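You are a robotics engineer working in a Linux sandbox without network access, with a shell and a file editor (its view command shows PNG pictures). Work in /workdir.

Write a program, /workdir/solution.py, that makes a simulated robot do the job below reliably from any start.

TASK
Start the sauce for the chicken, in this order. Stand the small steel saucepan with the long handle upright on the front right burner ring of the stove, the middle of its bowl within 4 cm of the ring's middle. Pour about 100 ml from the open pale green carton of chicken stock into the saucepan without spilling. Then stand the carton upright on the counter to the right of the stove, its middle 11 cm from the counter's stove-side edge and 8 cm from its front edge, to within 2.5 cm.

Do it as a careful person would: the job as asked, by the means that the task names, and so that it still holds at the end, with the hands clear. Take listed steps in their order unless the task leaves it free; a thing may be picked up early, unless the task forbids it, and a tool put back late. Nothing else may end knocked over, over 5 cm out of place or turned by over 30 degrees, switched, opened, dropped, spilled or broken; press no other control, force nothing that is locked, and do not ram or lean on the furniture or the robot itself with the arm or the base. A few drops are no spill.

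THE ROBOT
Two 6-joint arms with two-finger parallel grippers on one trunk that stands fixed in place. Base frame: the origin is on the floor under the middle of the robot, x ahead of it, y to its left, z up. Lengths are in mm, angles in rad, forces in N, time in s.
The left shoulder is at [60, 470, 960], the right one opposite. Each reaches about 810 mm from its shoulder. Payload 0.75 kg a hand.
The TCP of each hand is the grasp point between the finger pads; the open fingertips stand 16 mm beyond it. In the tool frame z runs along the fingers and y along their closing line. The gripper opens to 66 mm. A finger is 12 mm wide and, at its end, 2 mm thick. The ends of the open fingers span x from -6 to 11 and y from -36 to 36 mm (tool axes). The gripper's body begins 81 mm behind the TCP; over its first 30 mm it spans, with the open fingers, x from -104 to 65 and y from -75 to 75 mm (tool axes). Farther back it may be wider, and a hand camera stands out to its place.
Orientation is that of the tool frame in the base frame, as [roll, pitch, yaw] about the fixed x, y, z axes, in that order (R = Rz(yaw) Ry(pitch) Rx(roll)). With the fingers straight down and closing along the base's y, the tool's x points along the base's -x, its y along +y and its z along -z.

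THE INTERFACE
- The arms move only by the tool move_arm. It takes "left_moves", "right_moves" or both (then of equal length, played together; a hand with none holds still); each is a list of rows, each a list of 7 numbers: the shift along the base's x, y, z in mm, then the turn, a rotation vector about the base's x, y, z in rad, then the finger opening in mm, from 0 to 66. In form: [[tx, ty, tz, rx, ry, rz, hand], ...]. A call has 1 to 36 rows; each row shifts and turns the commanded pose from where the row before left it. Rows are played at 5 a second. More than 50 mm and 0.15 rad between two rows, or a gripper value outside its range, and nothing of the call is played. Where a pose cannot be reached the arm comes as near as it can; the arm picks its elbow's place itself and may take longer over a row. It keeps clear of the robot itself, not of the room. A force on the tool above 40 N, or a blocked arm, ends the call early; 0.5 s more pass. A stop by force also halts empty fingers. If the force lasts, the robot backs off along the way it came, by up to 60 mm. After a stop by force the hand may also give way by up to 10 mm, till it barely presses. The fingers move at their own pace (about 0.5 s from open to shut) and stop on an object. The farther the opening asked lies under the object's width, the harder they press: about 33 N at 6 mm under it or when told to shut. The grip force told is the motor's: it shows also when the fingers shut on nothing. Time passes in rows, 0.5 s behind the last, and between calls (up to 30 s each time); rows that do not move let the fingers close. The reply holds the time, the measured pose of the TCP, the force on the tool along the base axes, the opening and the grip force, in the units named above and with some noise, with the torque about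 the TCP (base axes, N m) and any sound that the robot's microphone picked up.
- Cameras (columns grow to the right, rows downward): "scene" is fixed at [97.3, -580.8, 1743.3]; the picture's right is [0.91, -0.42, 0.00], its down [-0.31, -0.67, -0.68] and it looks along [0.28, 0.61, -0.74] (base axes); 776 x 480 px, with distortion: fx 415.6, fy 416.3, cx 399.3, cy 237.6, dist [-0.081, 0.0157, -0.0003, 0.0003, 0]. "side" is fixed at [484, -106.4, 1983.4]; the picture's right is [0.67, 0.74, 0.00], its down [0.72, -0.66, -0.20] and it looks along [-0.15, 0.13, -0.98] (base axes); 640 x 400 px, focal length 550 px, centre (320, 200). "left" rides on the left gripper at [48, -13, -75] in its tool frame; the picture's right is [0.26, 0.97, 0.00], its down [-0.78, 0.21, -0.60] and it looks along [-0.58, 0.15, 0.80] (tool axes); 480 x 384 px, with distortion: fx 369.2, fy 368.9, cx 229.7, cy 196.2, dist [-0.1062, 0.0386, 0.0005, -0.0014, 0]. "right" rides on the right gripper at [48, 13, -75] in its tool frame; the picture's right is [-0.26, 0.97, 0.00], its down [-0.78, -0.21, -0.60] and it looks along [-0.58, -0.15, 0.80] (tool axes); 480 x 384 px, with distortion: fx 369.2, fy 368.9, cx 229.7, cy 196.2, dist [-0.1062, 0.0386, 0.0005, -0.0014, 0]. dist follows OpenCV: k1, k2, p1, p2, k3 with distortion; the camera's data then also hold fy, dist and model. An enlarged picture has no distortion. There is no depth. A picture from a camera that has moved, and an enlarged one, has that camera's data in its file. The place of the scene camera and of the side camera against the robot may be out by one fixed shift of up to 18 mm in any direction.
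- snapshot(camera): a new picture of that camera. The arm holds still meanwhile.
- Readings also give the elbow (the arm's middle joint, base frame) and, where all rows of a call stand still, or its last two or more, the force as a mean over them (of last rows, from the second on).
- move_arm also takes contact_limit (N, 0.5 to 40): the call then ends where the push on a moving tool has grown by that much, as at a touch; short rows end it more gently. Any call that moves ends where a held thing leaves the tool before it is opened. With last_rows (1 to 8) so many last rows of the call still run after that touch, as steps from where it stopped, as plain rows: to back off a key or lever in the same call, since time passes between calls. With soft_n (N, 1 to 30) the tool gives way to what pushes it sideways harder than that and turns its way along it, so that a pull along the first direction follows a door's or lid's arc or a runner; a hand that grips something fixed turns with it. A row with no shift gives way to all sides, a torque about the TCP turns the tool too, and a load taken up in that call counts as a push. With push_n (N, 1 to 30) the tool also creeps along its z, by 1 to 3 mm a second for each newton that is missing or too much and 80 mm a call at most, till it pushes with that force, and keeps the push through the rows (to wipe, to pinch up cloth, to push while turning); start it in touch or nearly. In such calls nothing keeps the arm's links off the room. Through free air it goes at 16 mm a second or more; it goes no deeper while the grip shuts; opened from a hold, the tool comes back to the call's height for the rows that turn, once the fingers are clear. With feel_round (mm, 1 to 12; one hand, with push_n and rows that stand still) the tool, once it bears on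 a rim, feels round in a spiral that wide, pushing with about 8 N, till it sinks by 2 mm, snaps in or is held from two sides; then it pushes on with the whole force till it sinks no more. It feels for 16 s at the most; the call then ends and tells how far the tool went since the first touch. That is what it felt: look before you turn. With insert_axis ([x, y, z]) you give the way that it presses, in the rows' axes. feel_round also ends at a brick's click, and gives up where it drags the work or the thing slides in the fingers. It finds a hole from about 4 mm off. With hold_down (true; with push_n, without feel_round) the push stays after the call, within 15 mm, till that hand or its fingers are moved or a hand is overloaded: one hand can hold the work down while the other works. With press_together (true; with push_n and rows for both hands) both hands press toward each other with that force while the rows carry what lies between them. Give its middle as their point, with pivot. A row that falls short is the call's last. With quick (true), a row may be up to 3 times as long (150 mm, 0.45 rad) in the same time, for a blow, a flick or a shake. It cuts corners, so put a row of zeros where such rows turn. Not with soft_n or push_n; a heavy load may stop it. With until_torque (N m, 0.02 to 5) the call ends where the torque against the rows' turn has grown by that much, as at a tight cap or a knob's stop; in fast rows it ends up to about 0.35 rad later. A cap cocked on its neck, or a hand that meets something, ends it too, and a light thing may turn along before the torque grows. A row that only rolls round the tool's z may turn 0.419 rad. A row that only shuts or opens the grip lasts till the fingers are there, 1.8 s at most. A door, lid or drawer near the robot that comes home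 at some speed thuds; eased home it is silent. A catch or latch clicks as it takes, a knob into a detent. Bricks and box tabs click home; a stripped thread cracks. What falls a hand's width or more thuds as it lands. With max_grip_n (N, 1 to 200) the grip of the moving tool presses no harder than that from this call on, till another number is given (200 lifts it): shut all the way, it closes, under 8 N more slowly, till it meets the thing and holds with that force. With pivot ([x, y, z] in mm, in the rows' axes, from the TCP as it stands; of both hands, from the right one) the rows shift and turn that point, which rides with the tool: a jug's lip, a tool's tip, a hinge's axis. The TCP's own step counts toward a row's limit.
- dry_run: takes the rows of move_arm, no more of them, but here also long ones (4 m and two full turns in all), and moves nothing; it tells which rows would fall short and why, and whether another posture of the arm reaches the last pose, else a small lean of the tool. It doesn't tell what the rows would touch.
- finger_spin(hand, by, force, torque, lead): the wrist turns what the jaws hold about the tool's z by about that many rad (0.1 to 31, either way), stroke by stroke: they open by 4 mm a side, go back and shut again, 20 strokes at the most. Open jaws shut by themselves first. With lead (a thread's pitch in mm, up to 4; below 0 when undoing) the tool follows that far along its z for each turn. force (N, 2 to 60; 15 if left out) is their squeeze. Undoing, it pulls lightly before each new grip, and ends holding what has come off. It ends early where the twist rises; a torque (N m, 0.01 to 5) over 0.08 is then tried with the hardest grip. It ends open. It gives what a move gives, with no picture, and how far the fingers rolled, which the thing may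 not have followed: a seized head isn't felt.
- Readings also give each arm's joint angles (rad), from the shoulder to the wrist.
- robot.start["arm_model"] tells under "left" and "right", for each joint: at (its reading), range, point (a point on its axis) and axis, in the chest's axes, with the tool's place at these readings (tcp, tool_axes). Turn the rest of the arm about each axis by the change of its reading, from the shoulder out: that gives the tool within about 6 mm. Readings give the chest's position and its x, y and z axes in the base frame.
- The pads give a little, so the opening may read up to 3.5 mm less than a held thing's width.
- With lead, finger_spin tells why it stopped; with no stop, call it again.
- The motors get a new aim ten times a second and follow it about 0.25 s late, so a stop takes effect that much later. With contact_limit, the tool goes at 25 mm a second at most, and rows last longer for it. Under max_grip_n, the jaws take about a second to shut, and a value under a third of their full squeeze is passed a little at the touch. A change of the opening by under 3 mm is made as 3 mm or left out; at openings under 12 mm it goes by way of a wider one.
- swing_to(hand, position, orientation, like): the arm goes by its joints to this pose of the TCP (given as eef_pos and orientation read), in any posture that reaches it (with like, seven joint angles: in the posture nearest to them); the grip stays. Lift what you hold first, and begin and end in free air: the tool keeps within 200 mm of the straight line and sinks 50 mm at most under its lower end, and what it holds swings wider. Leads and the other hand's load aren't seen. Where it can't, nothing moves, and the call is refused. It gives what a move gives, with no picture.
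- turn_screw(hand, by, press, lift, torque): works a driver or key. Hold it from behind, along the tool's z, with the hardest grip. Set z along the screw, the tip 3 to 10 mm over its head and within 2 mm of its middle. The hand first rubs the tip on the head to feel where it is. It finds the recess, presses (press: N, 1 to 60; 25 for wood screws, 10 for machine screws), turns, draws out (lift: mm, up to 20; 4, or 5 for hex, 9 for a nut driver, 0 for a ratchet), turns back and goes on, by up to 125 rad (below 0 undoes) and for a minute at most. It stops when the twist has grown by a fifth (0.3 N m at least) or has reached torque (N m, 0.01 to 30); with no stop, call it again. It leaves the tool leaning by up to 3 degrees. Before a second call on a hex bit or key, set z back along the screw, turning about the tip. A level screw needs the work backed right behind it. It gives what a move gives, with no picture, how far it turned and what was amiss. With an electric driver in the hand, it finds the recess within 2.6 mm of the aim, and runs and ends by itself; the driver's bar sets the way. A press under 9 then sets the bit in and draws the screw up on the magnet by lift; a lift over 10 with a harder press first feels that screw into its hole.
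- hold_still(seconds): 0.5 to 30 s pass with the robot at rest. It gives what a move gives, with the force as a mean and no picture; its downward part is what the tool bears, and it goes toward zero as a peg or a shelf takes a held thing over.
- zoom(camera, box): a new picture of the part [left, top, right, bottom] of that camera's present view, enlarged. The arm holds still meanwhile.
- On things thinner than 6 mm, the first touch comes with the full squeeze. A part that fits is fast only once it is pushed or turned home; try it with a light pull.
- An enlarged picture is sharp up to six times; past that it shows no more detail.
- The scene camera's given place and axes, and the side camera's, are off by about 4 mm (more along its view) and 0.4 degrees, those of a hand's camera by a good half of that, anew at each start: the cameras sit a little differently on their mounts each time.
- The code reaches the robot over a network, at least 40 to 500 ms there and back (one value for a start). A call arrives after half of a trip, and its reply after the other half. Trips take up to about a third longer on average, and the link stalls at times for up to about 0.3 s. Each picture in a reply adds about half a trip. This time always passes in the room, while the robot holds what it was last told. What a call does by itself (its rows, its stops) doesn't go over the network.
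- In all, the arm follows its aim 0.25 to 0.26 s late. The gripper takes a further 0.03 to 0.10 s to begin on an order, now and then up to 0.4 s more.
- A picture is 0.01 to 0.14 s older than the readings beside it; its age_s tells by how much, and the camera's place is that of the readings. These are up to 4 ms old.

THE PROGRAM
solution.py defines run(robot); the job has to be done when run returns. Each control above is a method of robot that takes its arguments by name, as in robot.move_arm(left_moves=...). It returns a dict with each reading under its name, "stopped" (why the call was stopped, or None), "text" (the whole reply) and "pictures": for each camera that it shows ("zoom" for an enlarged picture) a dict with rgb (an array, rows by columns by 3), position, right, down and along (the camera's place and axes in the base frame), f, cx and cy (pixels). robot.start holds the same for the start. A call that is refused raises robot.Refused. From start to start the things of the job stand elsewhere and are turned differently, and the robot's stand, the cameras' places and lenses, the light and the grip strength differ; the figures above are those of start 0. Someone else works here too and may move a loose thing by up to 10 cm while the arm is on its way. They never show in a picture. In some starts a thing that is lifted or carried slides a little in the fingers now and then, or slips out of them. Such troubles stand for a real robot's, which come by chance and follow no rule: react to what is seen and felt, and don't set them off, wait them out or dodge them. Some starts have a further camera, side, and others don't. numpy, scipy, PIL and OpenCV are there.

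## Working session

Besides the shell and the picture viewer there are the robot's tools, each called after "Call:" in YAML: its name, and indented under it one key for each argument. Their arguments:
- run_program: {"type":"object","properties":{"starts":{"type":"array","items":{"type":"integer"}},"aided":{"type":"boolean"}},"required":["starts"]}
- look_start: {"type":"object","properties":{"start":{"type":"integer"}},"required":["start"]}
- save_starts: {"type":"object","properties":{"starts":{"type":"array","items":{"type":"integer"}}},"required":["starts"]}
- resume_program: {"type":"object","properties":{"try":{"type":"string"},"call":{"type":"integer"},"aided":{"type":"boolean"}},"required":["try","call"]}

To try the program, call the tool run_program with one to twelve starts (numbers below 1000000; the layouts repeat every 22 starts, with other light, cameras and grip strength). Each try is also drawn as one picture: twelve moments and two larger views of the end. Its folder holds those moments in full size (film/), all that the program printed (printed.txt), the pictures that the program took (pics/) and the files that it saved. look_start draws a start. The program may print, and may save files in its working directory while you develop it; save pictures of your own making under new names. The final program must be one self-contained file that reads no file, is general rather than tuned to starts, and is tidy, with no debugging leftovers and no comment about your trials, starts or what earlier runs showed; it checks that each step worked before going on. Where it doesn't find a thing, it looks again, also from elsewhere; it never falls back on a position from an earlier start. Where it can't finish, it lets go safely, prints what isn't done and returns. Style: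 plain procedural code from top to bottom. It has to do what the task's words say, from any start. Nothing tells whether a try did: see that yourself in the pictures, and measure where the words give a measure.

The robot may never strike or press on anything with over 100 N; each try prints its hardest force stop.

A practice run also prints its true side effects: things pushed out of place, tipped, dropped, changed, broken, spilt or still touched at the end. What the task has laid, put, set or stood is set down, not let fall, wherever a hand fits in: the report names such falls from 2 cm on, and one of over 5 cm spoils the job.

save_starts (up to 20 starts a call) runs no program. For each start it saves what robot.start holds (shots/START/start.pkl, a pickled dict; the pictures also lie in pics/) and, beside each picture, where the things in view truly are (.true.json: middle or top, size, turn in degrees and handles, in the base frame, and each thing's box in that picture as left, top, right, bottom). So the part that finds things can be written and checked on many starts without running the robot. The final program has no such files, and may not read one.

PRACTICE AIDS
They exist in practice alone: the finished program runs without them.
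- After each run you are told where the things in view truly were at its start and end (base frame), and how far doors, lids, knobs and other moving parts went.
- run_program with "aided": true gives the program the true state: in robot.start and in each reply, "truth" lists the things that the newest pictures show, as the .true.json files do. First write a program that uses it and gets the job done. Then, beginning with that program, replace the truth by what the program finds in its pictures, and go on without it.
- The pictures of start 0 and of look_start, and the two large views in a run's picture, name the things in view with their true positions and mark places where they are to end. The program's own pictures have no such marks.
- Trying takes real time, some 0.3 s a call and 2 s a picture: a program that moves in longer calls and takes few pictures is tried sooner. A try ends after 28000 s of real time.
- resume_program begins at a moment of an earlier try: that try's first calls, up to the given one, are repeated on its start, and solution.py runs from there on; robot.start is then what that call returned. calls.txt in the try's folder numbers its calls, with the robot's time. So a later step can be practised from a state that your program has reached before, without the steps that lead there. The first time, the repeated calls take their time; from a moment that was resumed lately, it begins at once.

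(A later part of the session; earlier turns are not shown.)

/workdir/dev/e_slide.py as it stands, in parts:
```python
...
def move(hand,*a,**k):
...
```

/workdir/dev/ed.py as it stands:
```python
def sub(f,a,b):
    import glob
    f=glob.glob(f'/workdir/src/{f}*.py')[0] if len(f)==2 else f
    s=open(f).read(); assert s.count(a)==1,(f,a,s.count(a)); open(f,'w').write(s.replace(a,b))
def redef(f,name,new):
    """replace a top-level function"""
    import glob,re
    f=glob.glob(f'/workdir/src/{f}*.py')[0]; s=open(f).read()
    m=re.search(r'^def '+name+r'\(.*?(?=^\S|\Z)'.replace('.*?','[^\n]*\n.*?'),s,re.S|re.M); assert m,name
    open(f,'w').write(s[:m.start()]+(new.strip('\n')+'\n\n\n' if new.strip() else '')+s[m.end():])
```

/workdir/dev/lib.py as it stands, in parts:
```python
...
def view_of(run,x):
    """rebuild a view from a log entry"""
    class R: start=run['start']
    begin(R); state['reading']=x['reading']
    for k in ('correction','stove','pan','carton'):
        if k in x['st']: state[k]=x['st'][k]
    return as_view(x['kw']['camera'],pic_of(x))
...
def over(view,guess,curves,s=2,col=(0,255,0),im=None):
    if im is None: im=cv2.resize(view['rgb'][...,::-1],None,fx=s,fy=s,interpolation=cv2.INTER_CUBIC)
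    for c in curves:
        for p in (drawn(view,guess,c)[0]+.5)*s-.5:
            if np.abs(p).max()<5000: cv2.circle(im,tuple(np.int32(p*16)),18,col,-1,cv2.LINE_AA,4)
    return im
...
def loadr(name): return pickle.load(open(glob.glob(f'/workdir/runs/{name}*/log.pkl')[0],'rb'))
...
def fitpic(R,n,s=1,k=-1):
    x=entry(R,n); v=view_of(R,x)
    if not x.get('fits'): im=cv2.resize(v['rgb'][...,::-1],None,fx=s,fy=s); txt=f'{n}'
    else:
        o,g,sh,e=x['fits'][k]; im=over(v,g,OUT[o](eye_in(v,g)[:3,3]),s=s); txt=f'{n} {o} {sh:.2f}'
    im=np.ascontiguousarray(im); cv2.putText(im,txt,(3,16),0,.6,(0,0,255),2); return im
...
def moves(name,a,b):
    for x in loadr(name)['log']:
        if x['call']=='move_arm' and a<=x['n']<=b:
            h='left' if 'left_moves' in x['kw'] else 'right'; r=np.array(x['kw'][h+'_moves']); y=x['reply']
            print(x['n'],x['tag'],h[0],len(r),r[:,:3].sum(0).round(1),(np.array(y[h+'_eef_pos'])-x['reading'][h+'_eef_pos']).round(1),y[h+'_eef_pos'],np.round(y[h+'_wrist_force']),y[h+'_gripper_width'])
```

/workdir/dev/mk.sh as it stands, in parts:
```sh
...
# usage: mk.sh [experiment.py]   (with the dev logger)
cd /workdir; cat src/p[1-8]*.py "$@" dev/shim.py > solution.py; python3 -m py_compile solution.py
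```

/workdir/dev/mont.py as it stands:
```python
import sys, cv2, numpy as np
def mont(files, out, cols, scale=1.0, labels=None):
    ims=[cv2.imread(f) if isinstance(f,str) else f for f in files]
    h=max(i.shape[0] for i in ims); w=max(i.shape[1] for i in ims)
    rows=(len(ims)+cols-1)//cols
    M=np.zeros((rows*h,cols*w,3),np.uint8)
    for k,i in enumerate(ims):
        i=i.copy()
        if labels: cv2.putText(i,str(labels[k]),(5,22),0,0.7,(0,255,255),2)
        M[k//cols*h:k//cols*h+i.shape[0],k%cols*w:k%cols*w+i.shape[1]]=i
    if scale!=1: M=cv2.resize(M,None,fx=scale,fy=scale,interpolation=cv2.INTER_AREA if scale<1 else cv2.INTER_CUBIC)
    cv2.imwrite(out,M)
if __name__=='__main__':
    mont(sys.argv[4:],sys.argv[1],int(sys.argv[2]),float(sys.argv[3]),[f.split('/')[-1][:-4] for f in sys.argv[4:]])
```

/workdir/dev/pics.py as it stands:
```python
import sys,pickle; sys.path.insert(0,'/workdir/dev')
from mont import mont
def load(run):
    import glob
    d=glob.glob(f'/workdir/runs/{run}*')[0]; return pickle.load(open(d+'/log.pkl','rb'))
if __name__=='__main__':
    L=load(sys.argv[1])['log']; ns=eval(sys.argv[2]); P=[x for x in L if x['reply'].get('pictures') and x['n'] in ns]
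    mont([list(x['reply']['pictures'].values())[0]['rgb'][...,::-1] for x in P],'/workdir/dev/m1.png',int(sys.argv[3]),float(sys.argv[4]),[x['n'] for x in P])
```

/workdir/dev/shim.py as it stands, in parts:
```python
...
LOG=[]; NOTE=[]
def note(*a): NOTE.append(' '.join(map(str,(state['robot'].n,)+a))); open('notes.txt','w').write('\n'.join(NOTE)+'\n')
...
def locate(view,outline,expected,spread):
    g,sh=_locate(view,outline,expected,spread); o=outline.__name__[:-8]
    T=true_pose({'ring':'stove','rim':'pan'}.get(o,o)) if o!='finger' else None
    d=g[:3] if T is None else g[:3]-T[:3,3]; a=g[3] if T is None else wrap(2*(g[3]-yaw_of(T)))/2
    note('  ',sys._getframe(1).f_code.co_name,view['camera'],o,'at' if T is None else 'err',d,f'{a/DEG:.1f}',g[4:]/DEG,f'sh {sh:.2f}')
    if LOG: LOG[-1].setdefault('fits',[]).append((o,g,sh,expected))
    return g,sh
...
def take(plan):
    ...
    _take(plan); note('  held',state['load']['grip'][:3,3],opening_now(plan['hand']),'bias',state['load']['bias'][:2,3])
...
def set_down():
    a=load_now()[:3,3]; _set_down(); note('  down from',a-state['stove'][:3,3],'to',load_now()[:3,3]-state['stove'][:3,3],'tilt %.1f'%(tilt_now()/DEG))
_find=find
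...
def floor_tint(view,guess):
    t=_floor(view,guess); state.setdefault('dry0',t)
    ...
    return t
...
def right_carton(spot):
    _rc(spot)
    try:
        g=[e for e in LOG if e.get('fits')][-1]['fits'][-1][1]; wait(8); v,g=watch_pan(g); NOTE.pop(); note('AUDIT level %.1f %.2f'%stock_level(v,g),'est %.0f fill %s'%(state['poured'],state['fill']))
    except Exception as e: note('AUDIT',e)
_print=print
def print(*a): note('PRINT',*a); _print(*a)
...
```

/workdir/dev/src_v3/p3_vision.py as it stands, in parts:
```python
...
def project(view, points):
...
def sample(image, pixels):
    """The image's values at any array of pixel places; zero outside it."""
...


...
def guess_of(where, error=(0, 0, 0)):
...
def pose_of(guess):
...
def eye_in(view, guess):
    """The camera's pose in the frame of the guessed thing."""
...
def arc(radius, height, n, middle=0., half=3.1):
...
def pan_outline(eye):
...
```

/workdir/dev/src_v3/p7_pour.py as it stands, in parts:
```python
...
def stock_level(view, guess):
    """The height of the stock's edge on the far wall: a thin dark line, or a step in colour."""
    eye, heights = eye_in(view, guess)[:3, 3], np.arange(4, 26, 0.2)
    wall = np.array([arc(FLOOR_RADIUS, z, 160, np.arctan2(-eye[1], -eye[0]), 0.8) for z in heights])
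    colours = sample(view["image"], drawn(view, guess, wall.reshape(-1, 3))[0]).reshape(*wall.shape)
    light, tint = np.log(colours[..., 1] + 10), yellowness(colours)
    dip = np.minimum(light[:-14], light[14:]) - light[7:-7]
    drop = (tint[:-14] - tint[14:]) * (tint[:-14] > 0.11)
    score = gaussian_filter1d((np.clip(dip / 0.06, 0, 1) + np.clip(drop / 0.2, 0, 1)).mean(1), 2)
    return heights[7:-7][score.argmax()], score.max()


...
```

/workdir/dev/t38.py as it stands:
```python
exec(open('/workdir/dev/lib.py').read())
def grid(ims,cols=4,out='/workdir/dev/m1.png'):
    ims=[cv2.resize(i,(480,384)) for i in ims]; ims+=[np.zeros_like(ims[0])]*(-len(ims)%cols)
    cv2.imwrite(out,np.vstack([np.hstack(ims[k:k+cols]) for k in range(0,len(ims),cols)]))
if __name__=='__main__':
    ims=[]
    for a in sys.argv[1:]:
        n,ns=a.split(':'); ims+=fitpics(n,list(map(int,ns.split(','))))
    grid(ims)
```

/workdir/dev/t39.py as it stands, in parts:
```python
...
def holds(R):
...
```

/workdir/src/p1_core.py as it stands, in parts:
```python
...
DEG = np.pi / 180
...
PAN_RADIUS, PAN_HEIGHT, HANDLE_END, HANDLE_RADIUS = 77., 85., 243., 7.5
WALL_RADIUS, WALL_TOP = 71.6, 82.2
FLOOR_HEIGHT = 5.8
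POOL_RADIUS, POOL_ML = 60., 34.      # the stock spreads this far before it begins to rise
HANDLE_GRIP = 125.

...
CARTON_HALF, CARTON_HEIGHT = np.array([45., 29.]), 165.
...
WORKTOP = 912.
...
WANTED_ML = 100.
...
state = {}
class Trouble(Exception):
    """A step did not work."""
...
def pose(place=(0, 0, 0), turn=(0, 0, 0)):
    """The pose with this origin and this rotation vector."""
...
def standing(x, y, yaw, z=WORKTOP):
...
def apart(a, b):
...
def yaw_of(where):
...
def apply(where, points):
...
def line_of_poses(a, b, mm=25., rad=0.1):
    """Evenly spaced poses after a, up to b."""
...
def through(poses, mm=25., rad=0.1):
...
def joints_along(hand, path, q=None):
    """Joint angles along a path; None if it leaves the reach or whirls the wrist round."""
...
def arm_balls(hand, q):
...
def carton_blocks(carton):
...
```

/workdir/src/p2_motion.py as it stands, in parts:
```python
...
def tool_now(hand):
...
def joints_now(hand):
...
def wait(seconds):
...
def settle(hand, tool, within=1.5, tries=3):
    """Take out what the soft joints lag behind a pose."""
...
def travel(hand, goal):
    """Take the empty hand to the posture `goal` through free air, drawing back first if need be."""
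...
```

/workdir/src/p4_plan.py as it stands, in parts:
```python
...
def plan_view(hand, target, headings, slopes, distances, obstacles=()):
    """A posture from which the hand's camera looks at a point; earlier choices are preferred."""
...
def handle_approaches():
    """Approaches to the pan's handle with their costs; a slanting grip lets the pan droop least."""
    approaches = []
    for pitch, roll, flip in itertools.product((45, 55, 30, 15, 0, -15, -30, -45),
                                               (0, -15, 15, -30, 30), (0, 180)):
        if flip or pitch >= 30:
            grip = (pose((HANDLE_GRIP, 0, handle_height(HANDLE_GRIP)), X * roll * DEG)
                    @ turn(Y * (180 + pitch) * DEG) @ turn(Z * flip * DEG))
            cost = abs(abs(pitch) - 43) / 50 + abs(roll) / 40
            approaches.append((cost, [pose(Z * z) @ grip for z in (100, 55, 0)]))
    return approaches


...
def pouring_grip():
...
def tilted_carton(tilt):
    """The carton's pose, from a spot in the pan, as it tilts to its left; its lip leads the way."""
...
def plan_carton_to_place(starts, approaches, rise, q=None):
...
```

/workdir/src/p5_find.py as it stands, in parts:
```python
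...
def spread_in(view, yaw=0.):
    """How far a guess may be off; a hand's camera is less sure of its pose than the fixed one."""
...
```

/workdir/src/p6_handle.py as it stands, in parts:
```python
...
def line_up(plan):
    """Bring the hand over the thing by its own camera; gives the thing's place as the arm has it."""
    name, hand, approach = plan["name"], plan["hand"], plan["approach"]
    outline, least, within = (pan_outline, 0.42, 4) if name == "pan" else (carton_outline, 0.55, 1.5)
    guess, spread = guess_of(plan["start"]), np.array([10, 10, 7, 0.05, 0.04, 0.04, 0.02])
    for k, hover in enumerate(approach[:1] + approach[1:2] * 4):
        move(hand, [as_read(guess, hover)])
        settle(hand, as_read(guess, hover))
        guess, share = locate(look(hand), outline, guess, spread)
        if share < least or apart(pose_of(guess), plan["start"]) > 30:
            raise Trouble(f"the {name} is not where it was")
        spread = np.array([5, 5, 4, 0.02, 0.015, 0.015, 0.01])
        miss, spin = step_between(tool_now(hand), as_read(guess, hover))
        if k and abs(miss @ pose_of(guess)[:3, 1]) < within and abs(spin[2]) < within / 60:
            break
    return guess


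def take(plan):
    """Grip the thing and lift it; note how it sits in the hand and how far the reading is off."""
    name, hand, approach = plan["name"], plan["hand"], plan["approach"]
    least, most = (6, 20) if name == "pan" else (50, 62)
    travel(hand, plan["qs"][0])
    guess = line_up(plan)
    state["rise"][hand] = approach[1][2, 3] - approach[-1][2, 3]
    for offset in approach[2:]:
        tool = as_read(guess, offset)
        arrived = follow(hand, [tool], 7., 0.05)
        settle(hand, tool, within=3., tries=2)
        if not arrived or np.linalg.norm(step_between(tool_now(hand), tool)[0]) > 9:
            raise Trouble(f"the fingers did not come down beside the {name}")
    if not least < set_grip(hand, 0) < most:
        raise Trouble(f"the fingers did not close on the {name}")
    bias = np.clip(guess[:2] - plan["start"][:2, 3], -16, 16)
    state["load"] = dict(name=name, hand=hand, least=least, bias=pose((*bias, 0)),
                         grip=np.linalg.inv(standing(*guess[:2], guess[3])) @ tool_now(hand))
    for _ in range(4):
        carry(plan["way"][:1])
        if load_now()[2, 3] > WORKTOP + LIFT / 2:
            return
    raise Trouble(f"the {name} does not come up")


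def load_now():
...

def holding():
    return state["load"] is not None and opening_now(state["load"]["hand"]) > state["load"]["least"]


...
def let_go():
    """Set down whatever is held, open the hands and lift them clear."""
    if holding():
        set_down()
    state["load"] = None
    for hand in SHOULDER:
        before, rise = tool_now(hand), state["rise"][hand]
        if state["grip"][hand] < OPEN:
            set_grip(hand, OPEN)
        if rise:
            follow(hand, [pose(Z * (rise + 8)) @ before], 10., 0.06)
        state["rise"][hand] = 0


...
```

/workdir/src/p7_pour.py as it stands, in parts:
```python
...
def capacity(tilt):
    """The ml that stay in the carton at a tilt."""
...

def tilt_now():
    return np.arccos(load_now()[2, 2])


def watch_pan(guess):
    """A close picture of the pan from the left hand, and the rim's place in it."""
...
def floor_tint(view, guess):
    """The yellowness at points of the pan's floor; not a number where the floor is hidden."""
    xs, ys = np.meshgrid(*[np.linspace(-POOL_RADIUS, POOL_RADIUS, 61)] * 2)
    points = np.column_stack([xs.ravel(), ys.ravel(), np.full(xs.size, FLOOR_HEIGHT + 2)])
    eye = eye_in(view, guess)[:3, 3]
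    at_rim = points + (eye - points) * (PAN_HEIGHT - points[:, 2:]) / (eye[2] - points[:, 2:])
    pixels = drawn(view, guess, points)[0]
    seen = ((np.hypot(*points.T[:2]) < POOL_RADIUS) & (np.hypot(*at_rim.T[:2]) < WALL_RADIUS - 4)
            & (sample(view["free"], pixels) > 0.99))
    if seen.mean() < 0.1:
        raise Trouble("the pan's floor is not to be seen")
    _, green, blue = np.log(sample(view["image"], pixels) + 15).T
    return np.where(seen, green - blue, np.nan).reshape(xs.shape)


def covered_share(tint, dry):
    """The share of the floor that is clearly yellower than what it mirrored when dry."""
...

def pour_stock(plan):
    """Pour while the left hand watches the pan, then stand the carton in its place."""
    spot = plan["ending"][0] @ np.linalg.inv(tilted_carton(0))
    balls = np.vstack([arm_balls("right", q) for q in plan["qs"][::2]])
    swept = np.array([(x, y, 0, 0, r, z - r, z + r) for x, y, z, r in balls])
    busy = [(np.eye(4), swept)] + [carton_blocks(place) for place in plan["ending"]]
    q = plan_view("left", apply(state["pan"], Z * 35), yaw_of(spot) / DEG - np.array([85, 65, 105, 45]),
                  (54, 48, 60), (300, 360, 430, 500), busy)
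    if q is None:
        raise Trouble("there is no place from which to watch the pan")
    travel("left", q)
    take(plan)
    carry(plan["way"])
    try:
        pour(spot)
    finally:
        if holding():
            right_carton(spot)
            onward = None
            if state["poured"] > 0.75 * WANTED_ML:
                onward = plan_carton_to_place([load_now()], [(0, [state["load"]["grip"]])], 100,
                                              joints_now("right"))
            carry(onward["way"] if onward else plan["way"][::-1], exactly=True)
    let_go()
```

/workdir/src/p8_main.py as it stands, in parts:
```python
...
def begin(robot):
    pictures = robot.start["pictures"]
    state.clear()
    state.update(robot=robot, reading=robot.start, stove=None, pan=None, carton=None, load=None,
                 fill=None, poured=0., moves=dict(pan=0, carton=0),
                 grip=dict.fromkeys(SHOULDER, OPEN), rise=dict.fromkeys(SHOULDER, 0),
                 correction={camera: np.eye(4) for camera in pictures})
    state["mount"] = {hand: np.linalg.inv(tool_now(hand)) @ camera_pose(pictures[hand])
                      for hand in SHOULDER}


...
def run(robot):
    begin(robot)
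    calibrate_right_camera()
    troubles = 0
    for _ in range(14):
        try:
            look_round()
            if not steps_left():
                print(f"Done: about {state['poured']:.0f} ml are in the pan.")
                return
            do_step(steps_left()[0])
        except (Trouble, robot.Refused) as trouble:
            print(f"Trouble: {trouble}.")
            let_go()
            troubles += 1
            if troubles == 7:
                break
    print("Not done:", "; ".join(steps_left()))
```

```bash
cd /workdir; for d in runs/01[78]*; do echo "$d: $(grep -h -B4 'held \[1[12]' $d/notes.txt | grep -e line_up -e held | sed -e 's/^[0-9]* *//' -e 's/line_up //' -e 's/ pan err//' | tr '\n' '|' | cut -c1-260)"; done; export OMP_NUM_THREADS=1;  python3 -c "
exec(open('/workdir/dev/lib.py').read())
moves('018_start55',20,36)"
```

```text
runs/017_start44: left [ -1.6 -14.2   0. ] 2.6 [-1.1  0.3 -0.3] sh 0.63|left [ -2.  -11.3  -2.4] 2.4 [-1.5  0.6 -0.3] sh 0.62|held [125.5  -0.7  75. ] 10.9 bias [-1.1 -3.2]|
runs/017_start45: right [-2.7 -6.6  7.3] 0.8 [-1.2  2.9  0.1] sh 0.62|right [-0.5 -6.8  6.4] 0.8 [-0.1  2.7  0.1] sh 0.69|held [126.1  -0.1  85.7] 14.8 bias [ 4.7 -7.1]|right [-2.4 -4.8  7.8] 0.5 [-1.2  2.7  0.1] sh 0.94|right [-2.  -6.4  6.3] 0.5 [-0.5  3.   0.1] sh 0.80|held 
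runs/017_start50: left [  2.8  -2.  -11.1] -0.7 [-2.7 -2.7  0.3] sh 0.71|left [ -0.3  -1.4 -12.7] -0.7 [-3.1 -3.   0.3] sh 0.77|held [126.   -0.4  62.2] 9.9 bias [ 5.6 -3.5]|
runs/017_start52: left [-7.5  5.1 -8.3] -1.7 [-1.7  1.1  0.3] sh 0.79|left [-10.1   3.4 -10.1] -2.3 [-1.3  0.8  0.6] sh 0.67|held [124.1   0.3  66. ] 14.0 bias [-9.  4.]|
runs/017_start54: right [  1.8 -10.2   2.9] -0.1 [-0.4 -1.1  0.1] sh 0.91|right [ 0.9 -9.9  2.8] -0.8 [-0.1 -0.9  0.2] sh 0.78|held [125.5   1.4  78.7] 13.0 bias [ 1.5 -0.5]|
runs/017_start58: right [-3.7 -4.6 -0.3] 0.3 [0.2 1.1 0. ] sh 0.62|right [-3.5 -4.9 -0.7] 0.3 [0.5 1.  0. ] sh 0.80|held [124.3   0.4  76.6] 14.5 bias [ 0.6 -1.1]|
runs/017_start59: left [-2.7 11.6 -5.3] -2.5 [ 0.2 -0.5  0.4] sh 0.69|left [-3.8  9.8 -5.8] -2.6 [ 0.5 -0.8  0.5] sh 0.57|held [125.    0.7  67.1] 11.7 bias [-1.   2.9]|left [-2.8 11.7 -7.4] -1.5 [0.1 0.2 0.3] sh 0.77|left [-4.8  9.2 -7.9] -1.7 [0.5 0.  0.4] sh 0.64|held [123.9
runs/017_start64: left [ -2.5  -6.3 -18.6] -0.7 [-0.6  0.4  0.2] sh 0.72|left [  1.6  -4.8 -15.8] -0.3 [-0.5  0.4 -0. ] sh 0.71|held [125.2  -0.8  60.7] 7.6 bias [ 2.  -7.3]|
runs/018_start46: left [ 5.   8.4 -3.3] -2.1 [ 4.2 -2.7  0.2] sh 0.75|left [-0.3  4.7 -4.4] -1.6 [ 4.  -1.9  0.1] sh 0.68|left [ 0.5  5.6 -3.2] -1.6 [ 4.  -1.7  0.1] sh 0.72|held [126.5   0.7  71.1] 11.9 bias [5.2 3.3]|
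runs/018_start48: left [-8.5  9.8 -0.4] -0.4 [ 1.7 -0.7  0.1] sh 0.88|left [-8.4  6.6 -2.6] -0.3 [ 2.  -1.1  0.1] sh 0.65|held [124.7   0.9  72.7] 13.7 bias [ 0.2 -7.9]|
runs/018_start49: left [1.1 8.4 3.7] 0.7 [ 2.2  0.1 -0.2] sh 0.81|left [0.6 6.8 1. ] 0.6 [ 2.2 -0.  -0.2] sh 0.60|held [123.7   1.7  76.9] 14.4 bias [5.3 3.1]|left [-3.5  8.5  2.4] -0.5 [ 2.5  0.4 -0.2] sh 0.70|left [-3.5  7.2  1.1] -0.5 [ 2.7  0.3 -0.2] sh 0.61|held [126.    0
runs/018_start51: left [ -5.2 -11.8   3. ] 1.3 [-1.9  0.6 -0.4] sh 0.79|left [-4.5 -9.5  1.3] 1.2 [-2.2  0.8 -0.3] sh 0.70|held [123.9  -1.3  77.8] 11.2 bias [-5.1 -1.8]|
runs/018_start55: left [ -0.8 -14.6 -11.3] -1.3 [-4.1 -2.2  0.5] sh 0.64|left [ -1.7 -13.1 -17.9] -0.6 [-4.2 -2.1  0.3] sh 0.71|held [123.7   1.2  56.6] 8.2 bias [-9.1 -0.5]|
runs/018_start56: left [5.7 6.6 8.3] -0.9 [3.5 0.5 0. ] sh 0.74|left [5.3 5.3 3.4] -0.2 [ 3.7  0.5 -0.2] sh 0.62|held [124.2  -0.2  79.8] 11.8 bias [4.8 8.8]|
runs/018_start57: right [-4.2 -8.4 -1.5] 0.2 [ 1.9  0.5 -0. ] sh 0.57|right [-8.6 -6.1 -1.7] 0.2 [ 2.2  0.7 -0.1] sh 0.75|right [-9.  -5.1 -2. ] 0.2 [ 2.1  0.9 -0.1] sh 0.83|held [124.4  -1.9  81.1] 14.6 bias [-5.  -0.7]|
runs/018_start60: left [-8.6  3.2  2.9] 0.7 [ 3.8  0.1 -0.7] sh 0.80|left [-8.7  3.8  3.4] 2.2 [ 4.  -0.  -1.1] sh 0.74|held [125.3   1.7  80.2] 13.9 bias [-15.4  16. ]|
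runs/018_start61: left [-1.3  1.4 -4.8] -1.4 [-1.8  2.4  0.3] sh 0.76|left [-4.1  1.6 -6.3] -1.4 [-1.5  2.2  0.4] sh 0.66|held [124.6  -0.3  68.4] 14.0 bias [-10.3  13.5]|
runs/018_start62: left [-0.2  8.6 -1.1] -1.8 [ 2.  -4.1  0.5] sh 0.64|left [-3.1  5.8 -0.4] -1.9 [ 2.2 -4.   0.6] sh 0.59|held [125.4  -0.5  74.8] 11.3 bias [-9.5 13. ]|
runs/018_start63: left [ 1.6 -8.5  2.6] 0.4 [-0.8 -0.6  0. ] sh 0.66|left [ 2.1 -5.7  0. ] 0.2 [-1.  -0.5  0.1] sh 0.53|held [125.2  -0.5  76.2] 11.1 bias [ 3.7 -1.3]|
runs/018_start65: left [5.7 9.1 2.6] 0.8 [ 1.2 -0.6 -0.4] sh 0.81|left [ 4.8  6.9 -1.8] 1.2 [ 1.5 -1.1 -0.4] sh 0.59|held [124.8  -0.4  75. ] 14.4 bias [5.6 5.1]|
20 move l 19 [ 314.1 -119.   -37. ] [ 310.2 -119.6  -40.2] [474.8, 350.8, 1086.4] [-13.  -1.  -3.] 66.0
21 settle l 2 [2.7 0.4 2.2] [3.6 0.2 1.9] [478.4, 351.0, 1088.3] [-7. -2.  0.] 66.0
22 move l 1 [0.3 0.4 1.3] [0.7 1.2 0.2] [479.1, 352.2, 1088.5] [-11.   0.  -4.] 66.0
24 move l 3 [ -5.   -2.8 -55.2] [ -3.7  -2.7 -48.4] [475.4, 349.5, 1040.1] [2. 0. 6.] 66.0
25 settle l 2 [-0.9 -0.1 -4.8] [-0.7 -0.4 -6.1] [474.7, 349.1, 1034.0] [-2.  0.  3.] 66.0
27 move l 4 [ -1.4   0.8 -27.7] [ -2.    0.7 -26.6] [472.7, 349.8, 1007.4] [ 2. -0.  6.] 66.0
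28 move l 4 [ -0.8   0.9 -28.8] [ -0.2   4.  -27.5] [472.5, 353.8, 979.9] [2. 2. 8.] 66.0
29 move l 1 [-0.9 -2.9 -8.2] [ 0.  -1.3 -9.5] [472.5, 352.5, 970.4] [-1.  4.  6.] 66.0
30 settle l 2 [-0.6 -1.2  0.9] [-0.7 -1.  -1.4] [471.8, 351.5, 969.0] [3. 4. 6.] 66.0
31 settle l 2 [-0.2 -0.5  1.9] [-1.3 -1.4 -0.3] [470.5, 350.1, 968.7] [-13.   2.  -1.] 66.0
32 set_grip l 3 [0. 0. 0.] [-0.1 -0.5 -0.1] [470.4, 349.6, 968.6] [-12.   2.   1.] 8.2
34 move l 3 [-2. -0. 27.] [-2.6 -0.4  5.5] [467.8, 349.2, 974.1] [ -1.   1. -15.] 8.2
36 move l 3 [ 0.6  0.4 21.5] [ 1.5  0.  18.5] [469.3, 349.2, 992.6] [  0.   0. -16.] 8.2
```

```bash
cd /workdir; export OMP_NUM_THREADS=1; cat > dev/t50.py <<'E'
exec(open('/workdir/dev/t39.py').read().rsplit("if __name__",1)[0])
ims=[]
for s in (55,48,61,60):
    R=loadr(f'018_start{s}')
    H=[H for H in holds(R) if H[0]['st']['load']['name']=='pan'][0]
    fits=[x for x in R['log'] if x['n']<H[0]['n'] and x.get('fits') and x['kw']['camera']=='left']
    for x in fits[-2:]: ims.append(fitpic(R,x['n']))
    v=view_of(R,H[0]); g=fits[-1]['fits'][-1][1]
    ims.append(over(v,g,pan_outline(eye_in(v,g)[:3,3]),s=1))
grid(ims,3)
E
python3 dev/t50.py
```

```text
(no output)
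```

View /workdir/dev/m1.png

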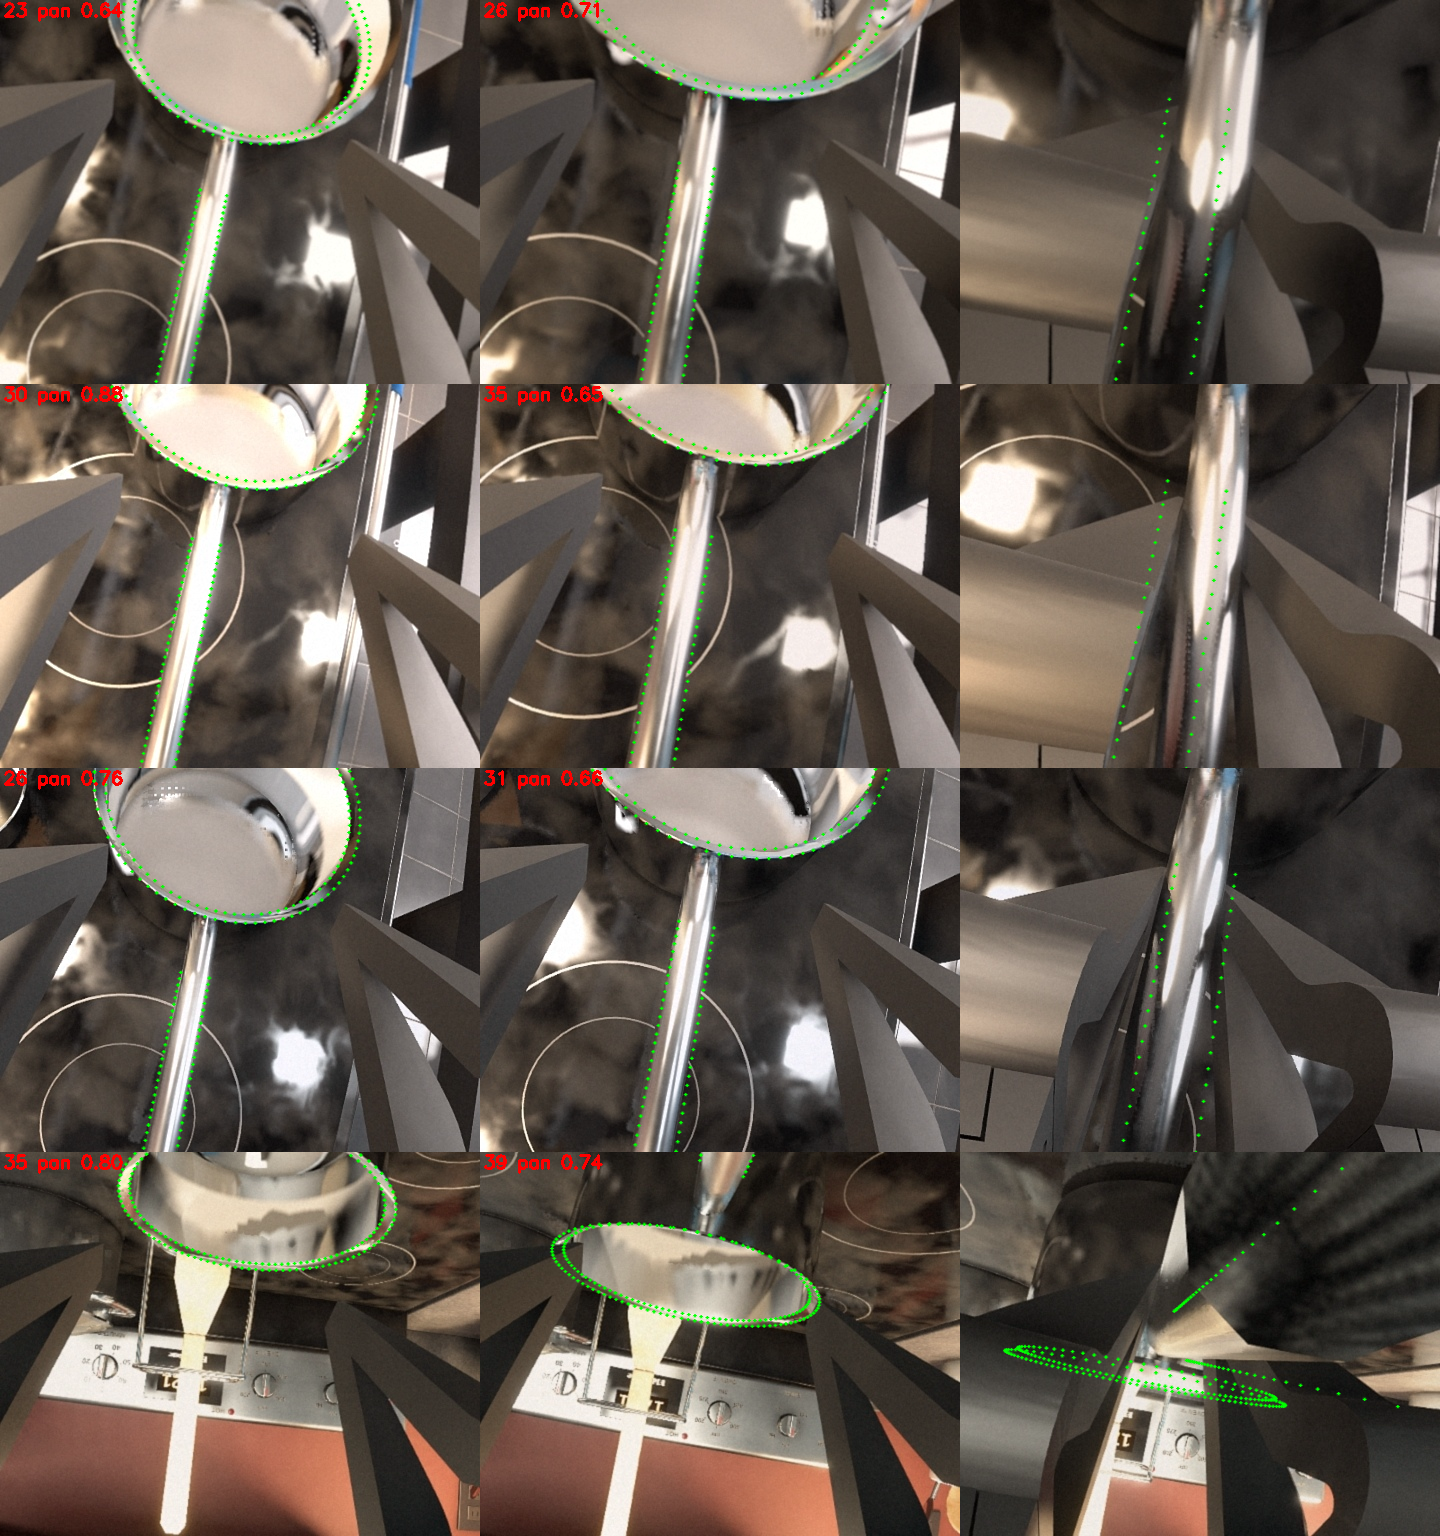

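```bash
cd /workdir; export OMP_NUM_THREADS=1; cat > dev/t51.py <<'E'
exec(open('/workdir/dev/lib.py').read())
import os
for d in sorted(glob.glob('/workdir/runs/01[78]*'))[int(sys.argv[1])::2]:
    R=loadr(os.path.basename(d))
    fits=[x for x in R['log'] if x.get('fits') and x['call']=='snapshot' and x['fits'][0][0]=='pan' and x['tag']=='line_up']
    seq=[]
    for x in fits:
        if abs(x['fits'][0][3][2]-912)<1e-6: seq.append([])
        seq[-1].append(x)
    for S in seq:
        if len(S)<2: continue
        out=[]
        for z1,z2 in ((7,4),(4,2.5),(2.5,2)):
            g=S[0]['fits'][0][3]; sp=np.array([10,10,z1,.05,.04,.04,.02]); o=''
            for x in S[:2]:
                g,sh=locate(view_of(R,x),pan_outline,g,sp); sp=np.array([5,5,z2,.02,.015,.015,.01]); o+=f' {g[2]-912:5.1f} {sh:.2f}'
            out.append(o+f" xy {g[0]-x['true']['pan'][0,3]:5.1f} {g[1]-x['true']['pan'][1,3]:5.1f}")
        print(d[-2:],S[0]['kw']['camera'][0],' |'.join(out),flush=True)
E
python3 dev/t51.py 0 > dev/o0.txt & python3 dev/t51.py 1 > dev/o1.txt; wait; sort dev/o0.txt dev/o1.txt
```

```text
44 l    0.0 0.65  -1.9 0.69 xy  -2.1 -11.6 |  -0.1 0.61  -0.8 0.59 xy  -2.2 -11.9 |   0.1 0.66  -0.5 0.58 xy  -2.3 -12.0
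44 l   -0.3 0.62  -1.8 0.50 xy  -2.1 -11.6 |   0.0 0.57  -0.3 0.55 xy  -2.2 -12.1 |   0.1 0.55  -0.1 0.55 xy  -2.3 -12.0
45 r    7.3 0.62   6.3 0.70 xy  -0.4  -6.6 |   6.8 0.62   6.4 0.71 xy  -0.3  -6.5 |   5.1 0.46   5.6 0.69 xy   0.3  -5.0
45 r    7.7 0.92   6.3 0.78 xy  -2.0  -6.4 |   7.2 0.90   6.3 0.78 xy  -2.0  -6.4 |   6.4 0.88   6.2 0.79 xy  -2.0  -6.4
45 r   -7.3 0.76  -5.4 0.72 xy  -6.4  14.4 |   3.5 0.73   2.8 0.79 xy -12.5  12.3 |   2.3 0.74   1.7 0.81 xy -12.6  12.3
46 l    3.0 0.73   6.0 0.19 xy -57.7  60.1 |   1.7 0.74   3.5 0.17 xy -57.8  60.0 |   1.1 0.73   2.0 0.19 xy -59.5  56.0
46 l   -3.3 0.72  -4.3 0.68 xy  -0.2   4.7 |  -2.7 0.72  -3.5 0.70 xy   0.2   4.8 |  -1.7 0.70  -2.6 0.64 xy   0.5   4.4
48 l   -0.4 0.86  -2.8 0.65 xy  -8.5   6.5 |  -0.4 0.85  -1.9 0.63 xy  -8.4   6.9 |  -0.3 0.86  -1.4 0.61 xy  -8.3   7.0
49 l    2.5 0.67  -0.2 0.58 xy  -3.4   7.0 |   2.1 0.67   1.3 0.64 xy  -3.3   7.8 |   1.5 0.68   1.1 0.65 xy  -3.4   8.0
49 l    3.7 0.81   1.2 0.59 xy   0.6   7.0 |   3.1 0.84   1.8 0.63 xy   0.8   7.4 |   2.4 0.80   1.6 0.63 xy   0.8   7.6
50 l  -11.5 0.68 -12.8 0.78 xy  -0.3  -1.4 |  -5.0 0.73  -7.0 0.64 xy   0.9  -2.3 |  -2.0 0.68  -3.4 0.67 xy   1.8  -3.2
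51 l    3.0 0.81   1.4 0.69 xy  -4.5  -9.5 |   2.3 0.79   1.5 0.70 xy  -4.6  -9.9 |   1.4 0.80   1.0 0.70 xy  -4.6 -10.0
52 l   -8.2 0.78  -9.9 0.71 xy -10.2   3.5 |  -6.7 0.77  -7.9 0.73 xy  -9.9   3.1 |  -4.8 0.73  -6.1 0.63 xy  -9.7   2.7
54 r    2.8 0.91   2.8 0.79 xy   0.9  -9.8 |   2.8 0.91   2.8 0.78 xy   0.9  -9.8 |   2.5 0.91   2.6 0.77 xy   0.9  -9.6
55 l  -11.4 0.66 -18.1 0.73 xy  -1.8 -13.1 |  -3.4 0.57  -5.2 0.38 xy  -3.2  -6.7 |  -1.6 0.57  -1.5 0.45 xy  -2.7  -5.2
56 l    8.4 0.76   3.3 0.61 xy   5.3   5.3 |   6.3 0.80   3.5 0.60 xy   5.4   6.4 |   0.1 0.69  -1.7 0.49 xy   4.1  -0.5
57 r   -1.5 0.56  -1.8 0.74 xy  -8.6  -6.0 |  -0.5 0.58  -1.4 0.72 xy  -9.0  -6.9 |  -0.3 0.52  -1.2 0.75 xy  -9.4  -7.5
58 r   -0.2 0.62  -0.7 0.80 xy  -3.5  -5.0 |  -0.2 0.62  -0.6 0.81 xy  -3.6  -5.1 |  -0.2 0.62  -0.6 0.77 xy  -3.6  -5.2
59 l   -5.2 0.68  -5.8 0.50 xy  -3.8   9.3 |  -3.9 0.64  -3.9 0.64 xy  -4.0   9.1 |  -2.4 0.64  -2.5 0.68 xy  -4.0   9.0
59 l   -5.3 0.68  -5.6 0.56 xy  -3.8  10.0 |  -4.1 0.65  -4.5 0.53 xy  -3.7   9.6 |  -2.1 0.64  -2.1 0.72 xy  -4.0   9.3
59 l   -5.7 0.68  -7.3 0.49 xy  -4.0   8.8 |  -4.1 0.65  -3.9 0.65 xy  -4.0   9.4 |  -2.5 0.64  -2.3 0.77 xy  -4.1   9.2
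59 l   -7.3 0.77  -7.9 0.62 xy  -4.8   9.2 |  -5.8 0.73  -6.1 0.60 xy  -4.6   8.9 |  -4.0 0.71  -4.5 0.62 xy  -4.3   8.2
60 l    2.9 0.80   3.4 0.73 xy  -8.7   3.8 |   2.8 0.78   3.1 0.73 xy  -8.2   4.7 |   2.7 0.80   3.1 0.75 xy  -8.2   3.9
61 l   -4.6 0.77  -6.1 0.66 xy  -4.1   1.6 |  -3.8 0.79  -4.8 0.72 xy  -4.1   1.7 |  -2.8 0.74  -3.7 0.71 xy  -4.0   1.4
62 l    4.2 0.62   1.8 0.60 xy  -3.3   7.7 |   2.7 0.63   1.5 0.60 xy  -3.2   7.8 |   2.1 0.60   1.3 0.58 xy  -3.1   8.5
63 l    2.6 0.66   0.4 0.51 xy   2.0  -6.0 |   1.5 0.72   0.4 0.54 xy   1.8  -6.1 |   1.0 0.69   0.3 0.54 xy   1.7  -6.3
64 l  -19.0 0.74 -16.0 0.66 xy   2.0  -4.9 |   4.3 0.73   2.6 0.62 xy   3.7   8.6 |   2.5 0.69   1.2 0.61 xy   3.5   8.4
65 l    2.8 0.81  -1.5 0.60 xy   4.8   7.0 |   2.2 0.80  -0.1 0.70 xy   5.0   7.6 |   1.6 0.82   0.0 0.68 xy   5.0   8.0
```

```bash
cd /workdir; export OMP_NUM_THREADS=1; rm -rf dev/src_v4; cp -r src dev/src_v4; python3 - <<'E'
exec(open('/workdir/dev/ed.py').read())
redef('p2','follow','''
def follow(hand, tool, mm, rad):
    """Go straight to a pose in short calls, each of which makes up for the lag of the one before."""
    path = line_of_poses(tool_now(hand), tool, mm, rad)
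    return all(move(hand, path[k:k + 4], 1.5 * mm, 1.5 * rad) for k in range(0, len(path), 4))
''')
sub('p6','follow(hand, [tool], 7., 0.05)','follow(hand, tool, 7., 0.05)')
sub('p6','follow(hand, [pose(Z * (rise + 8)) @ before], 10., 0.06)','follow(hand, pose(Z * (rise + 8)) @ before, 10., 0.06)')
sub('p6','np.array([10, 10, 7, 0.05, 0.04, 0.04, 0.02])','np.array([10, 10, 5, 0.05, 0.04, 0.04, 0.02])')
sub('p6','''        spread = np.array([5, 5, 4, 0.02,''','''        guess[2] = np.clip(guess[2], WORKTOP - 10, WORKTOP + 10)
        spread = np.array([5, 5, 3, 0.02,''')
sub('p6','(6, 20) if name','(4, 20) if name')
sub('p6','''least=least, bias=pose((*bias, 0)),
                         grip=np.linalg.inv(standing(*guess[:2], guess[3])) @ tool_now(hand))
''','''least=least, bias=pose((*bias, 0)),
                         grip=np.linalg.inv(standing(*guess[:2], guess[3])) @ tool_now(hand),
                         seat=approach[-1], slid=0., marks=None)
    if np.allclose(approach[-1], pouring_grip()):
        state["load"]["marks"] = print_marks(held_view())
''')
redef('p6','carry','''
def held_view():
    """A picture from the holding hand, with the camera's pose in the frame of the thing as taken."""
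    hand, seat = state["load"]["hand"], state["load"]["seat"]
    eye = seat @ state["mount"][hand] @ state["correction"][hand]
    return dict(look(hand), eye=eye, pivot=seat[:3, 3])


def print_marks(view):
    """Distinct spots of the print on the carton's near face: their heights and their looks."""
    step = 0.25
    ys, zs = np.meshgrid(np.arange(-28, 28, step), np.arange(0, CARTON_HEIGHT, step))
    pixels = project(view, np.dstack([np.full_like(ys, -CARTON_HALF[0]), ys, zs]))
    face = np.log1p(sample(view["image"], pixels).mean(-1) / 15)
    detail = np.clip(128 + 300 * (face - cv2.GaussianBlur(face, (0, 0), 8)), 0, 255)
    in_view = cv2.erode(np.uint8(face > 0), np.ones((15, 15)))
    spots, looks = cv2.SIFT_create().detectAndCompute(np.uint8(detail), in_view)
    return (step * np.array([spot.pt[1] for spot in spots]), looks) if len(spots) > 20 else None


def slide_seen(view):
    """How far the carton has slid down since it was taken; None if the picture does not tell.

    The pouring grip shows its print; a grip at the top shows its outline once it hangs low.
    """
    before = state["load"]["marks"]
    if before is None:
        guess, share = locate(view, carton_outline, guess_of(pose(-30 * Z)),
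                              [3, 1, 8, 0, 0.01, 0.04, 0.01])
        return -guess[2] if share > 0.7 and guess[2] < -22 else None
    now = print_marks(view)
    pairs = cv2.BFMatcher().knnMatch(before[1], now[1], 2) if now else []
    drops = np.array([before[0][best.queryIdx] - now[0][best.trainIdx]
                      for best, second in pairs if best.distance < 0.8 * second.distance])
    alike = np.abs(drops[:, None] - drops) < 2
    return np.median(drops[alike[alike.sum(1).argmax()]]) if alike.sum(1).max(initial=0) > 15 else None


def check_grip():
    """Make sure that the thing is still held, and allow for a slide of the carton from now on."""
    load = state["load"]
    if not holding():
        raise Trouble(f"the {load['name']} slipped out of the fingers")
    slid = slide_seen(held_view()) if load["name"] == "carton" else None
    if slid is not None and abs(slid - load["slid"]) > 2:
        load.update(slid=slid, grip=pose(Z * (slid - load["slid"])) @ load["grip"])
        if load["seat"][2, 3] + slid > CARTON_HEIGHT - 12 and tilt_now() < 0.1:
            raise Trouble("the carton has slid down to the fingertips")


def carry(places, mm=10., rad=0.06, exactly=False):
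    """Take the held thing through poses, in short calls with a check of the grip after each."""
    load = state["load"]
    path = through([load_now()] + places, mm, rad)
    for first in range(0, len(path), 4):
        tools = [load["bias"] @ place @ load["grip"] for place in path[first:first + 4]]
        arrived = move(load["hand"], tools, 1.5 * mm, 1.5 * rad)
        check_grip()
        if not arrived:
            raise Trouble(f"the {load['name']} met something on its way")
    if exactly:
        settle(load["hand"], load["bias"] @ places[-1] @ load["grip"], within=2.5)
''')
redef('p7','tilt_now','')
sub('p6','''def holding():''','''def tilt_now():
    return np.arccos(load_now()[2, 2])


def holding():''')
redef('p7','watch_pan','''
def look_into_pan(plan):
    """Take the left hand to where it sees into the pan, clear of the pouring; gives the rim's place."""
    balls = np.vstack([arm_balls("right", q) for q in plan["qs"][::2]])
    swept = np.array([(x, y, 0, 0, r, z - r, z + r) for x, y, z, r in balls])
    busy = [(np.eye(4), swept)] + [carton_blocks(place) for place in plan["ending"]]
    for aside, least in ((85, 0.62), (60, 0.55), (110, 0.48)):
        headings = yaw_of(plan["ending"][0]) / DEG - aside + np.array([0, 20, -20, 40])
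        q = plan_view("left", apply(state["pan"], Z * 45), headings, (54, 48, 60),
                      (350, 400, 460, 520), busy)
        if q is not None:
            travel("left", q)
            view = look("left")
            seen, share = locate(view, rim_outline, guess_of(state["pan"]), spread_in(view))
            if share > least and apart(pose_of(seen), state["pan"]) < 32:
                return seen
    raise Trouble("the left hand does not see the pan where it was")


def watch_pan(seen):
    """A close picture of the pan from the left hand, and the rim's place in it."""
    view = look("left", apply(pose_of(seen), np.vstack([arc(100, PAN_HEIGHT, 12), arc(90, 0, 12)])))
    guess, share = locate(view, rim_outline, seen, [3, 3, 2, 0, 0.01, 0.01, 0.005])
    moved = eye_in(view, guess) @ np.linalg.inv(eye_in(view, seen))
    if share < 0.4 or np.linalg.norm(moved[:3, 3]) > 18:
        raise Trouble("the pan is not where it was")
    return view, guess
''')
redef('p7','tilt_on','''
def tilt_on(spot, ml):
    """Tilt so much further that about so many ml leave the carton."""
    tilts = tilt_now() + np.linspace(0, 4 * DEG, 21)
    tilt = np.interp(ml, [capacity(tilts[0]) - capacity(t) for t in tilts], tilts)
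    if tilt > 120 * DEG:
        raise Trouble("the carton is empty")
    carry([spot @ tilted_carton(tilt)], mm=8., rad=0.02)
''')
redef('p7','pour','''
def measure_fill(spot, seen):
    """Tilt in small steps until stock covers the pan's floor; gives how full the carton was.

    The tilt at the first splash tells that, if a pool follows that stays.
    """
    dry, fills = floor_tint(*watch_pan(seen)), []
    while True:
        tilt_on(spot, capacity(tilt_now()) / 18)
        wait(2)
        splash, kept = covered_share(floor_tint(*watch_pan(seen)), dry), capacity(tilt_now())
        if splash < 0.03:
            fills = []
            continue
        wait(20)
        state["poured"] = SPLASH_ML + POOL_ML * splash ** 2
        fills = fills[-2:] + [min(kept, capacity(tilt_now())) + state["poured"]]
        if covered_share(floor_tint(*watch_pan(seen)), dry) > 0.7:
            return fills[0]


def pour(spot, seen):
    """Tilt until the wanted amount has left the carton; its tilt tells what stays in it."""
    def missing():
        gone = state["fill"] - capacity(tilt_now())
        state["poured"] = max(state["poured"], gone)
        return WANTED_ML - gone

    watch_pan(seen)
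    carry([spot @ tilted_carton(tilt * DEG) for tilt in range(0, 45, 4)])
    if state["fill"] is None:
        state["fill"] = measure_fill(spot, seen)
    while missing() > 6:
        watch_pan(seen)
        tilt_on(spot, np.clip(missing() / 2, 5, 24))
        wait(3)
    wait(10)
    missing()
''')
redef('p7','pour_stock','''
def pour_stock(plan):
    """Pour while the left hand watches the pan, then stand the carton in its place."""
    spot = plan["ending"][0] @ np.linalg.inv(tilted_carton(0))
    seen = look_into_pan(plan)
    take(plan)
    carry(plan["way"])
    try:
        grip = pose(Z * state["load"]["slid"]) @ pouring_grip()
        if joints_along("right", [place @ grip for place in plan["ending"]]) is None:
            raise Trouble("the carton has slid too far to pour from it")
        pour(spot, seen)
    finally:
        if holding():
            right_carton(spot)
            onward = None
            if state["poured"] > 0.75 * WANTED_ML:
                onward = plan_carton_to_place([load_now()], [(0, [state["load"]["grip"]])], 100,
                                              joints_now("right"))
            carry(onward["way"] if onward else plan["way"][::-1], exactly=True)
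    let_go()
''')
sub('p1','''FLOOR_HEIGHT = 5.8
POOL_RADIUS, POOL_ML = 60., 34.      # the stock spreads this far before it begins to rise
''','''FLOOR_RADIUS, FLOOR_HEIGHT = 60., 5.8
SPLASH_ML, POOL_ML = 11., 44.      # poured when the first splash shows, and more if it fills the floor
''')
s=open('src/p7_pour.py').read().replace('POOL_RADIUS','FLOOR_RADIUS'); open('src/p7_pour.py','w').write(s)
sub('p4','''    approaches = []
    for pitch, roll, flip''','''    approaches, chance = [], np.random.default_rng(state["troubles"])
    for pitch, roll, flip''')
sub('p4','''abs(roll) / 40
''','''abs(roll) / 40
            cost += np.clip(state["troubles"] - 1, 0, 3) * 0.4 * chance.random()
''')
sub('p4','''    """Approaches to the pan's handle with their costs; a slanting grip lets the pan droop least."""''','''    """Approaches to the pan's handle with their costs; a slanting grip lets the pan droop least.

    After repeated trouble the costs are shaken up, so that the hand comes from elsewhere.
    """''')
sub('p8','fill=None, poured=0., moves','fill=None, poured=0., troubles=0, moves')
sub('p8','''    troubles = 0
''','')
sub('p8','''            troubles += 1
            if troubles == 7:''','''            state["troubles"] += 1
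            if state["troubles"] == 8:''')
sub('p8','range(14)','range(16)')
s=open('dev/shim.py').read()
s=s.replace("g=[e for e in LOG if e.get('fits')][-1]['fits'][-1][1];","g=[e for e in LOG if e.get('fits') and e['fits'][-1][0]=='rim'][-1]['fits'][-1][1];")
s=s.replace("    note('  ',sys._getframe(1).f_code.co_name,view['camera']","    if sys._getframe(1).f_code.co_name!='slide_seen': note('  ',sys._getframe(1).f_code.co_name,view['camera']")
s=s.replace("_print=print","""_cg=check_grip
def check_grip():
    L=state['load']; a=L['slid']
    try: _cg()
    finally:
        if L['slid']!=a: note('  SLID %.1f at tilt %.0f'%(L['slid'],tilt_now()/DEG))
_ss=slide_seen
def slide_seen(view):
    r=_ss(view)
    if r is None and state['load']['marks'] is not None: note('  NO MATCH')
    return r
_to=tilt_on
def tilt_on(spot,ml):
    if state['fill']:
        if 'watch_pan' in NOTE[-1]: NOTE.pop()
        note('   tilt %.2f gone %.0f step %.0f'%(tilt_now()/DEG,state['fill']-capacity(tilt_now()),ml))
    _to(spot,ml)
_print=print""")
open('dev/shim.py','w').write(s)
E
dev/mk.sh; cat > dev/t52.py <<'E'
exec(open('/workdir/dev/t39.py').read().rsplit("if __name__",1)[0])
def look(hand): return V
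for s in (46,48,49,51,55,57,62,63):
    R=loadr(f'018_start{s}')
    for H in [H for H in holds(R) if H[0]['st']['load']['name']=='carton']:
        if H[0]['st']['load']['grip'][2,3]>120: continue
        out=[]; last=0; marks=None; t=time.process_time()
        for x in H:
            V=view_of(R,x); state['load']=dict(hand='right',seat=pouring_grip(),marks=marks)
            if marks is None: marks=print_marks(held_view()); continue
            d=slide_seen(held_view())
            if d is None: out.append('None')
            elif abs(d-last)>2: out.append(f"{x['n']}:{d:.1f}"); last=d
        print(s,len(marks[0]),out,'%.2f'%((time.process_time()-t)/len(H)))
E
python3 dev/t52.py
```

```text
46 463 ['209:4.0', '250:8.9', '278:14.0', '340:20.9'] 0.05
48 466 [] 0.06
49 517 ['202:4.3', '299:9.7', '355:14.4'] 0.05
51 405 ['193:5.5', '333:8.0'] 0.05
55 390 [] 0.05
57 545 ['180:6.3', '184:8.8', '228:10.9'] 0.06
57 557 ['338:3.1'] 0.06
57 519 ['395:27.1', '403:29.9', '415:32.0', '554:29.9'] 0.05
57 579 ['619:6.6'] 0.06
57 536 ['744:5.3'] 0.06
57 538 ['825:6.1', '835:8.7'] 0.06
62 530 ['186:29.3'] 0.05
63 469 ['153:4.1', '272:8.1', '308:13.1', '325:17.3'] 0.05
```

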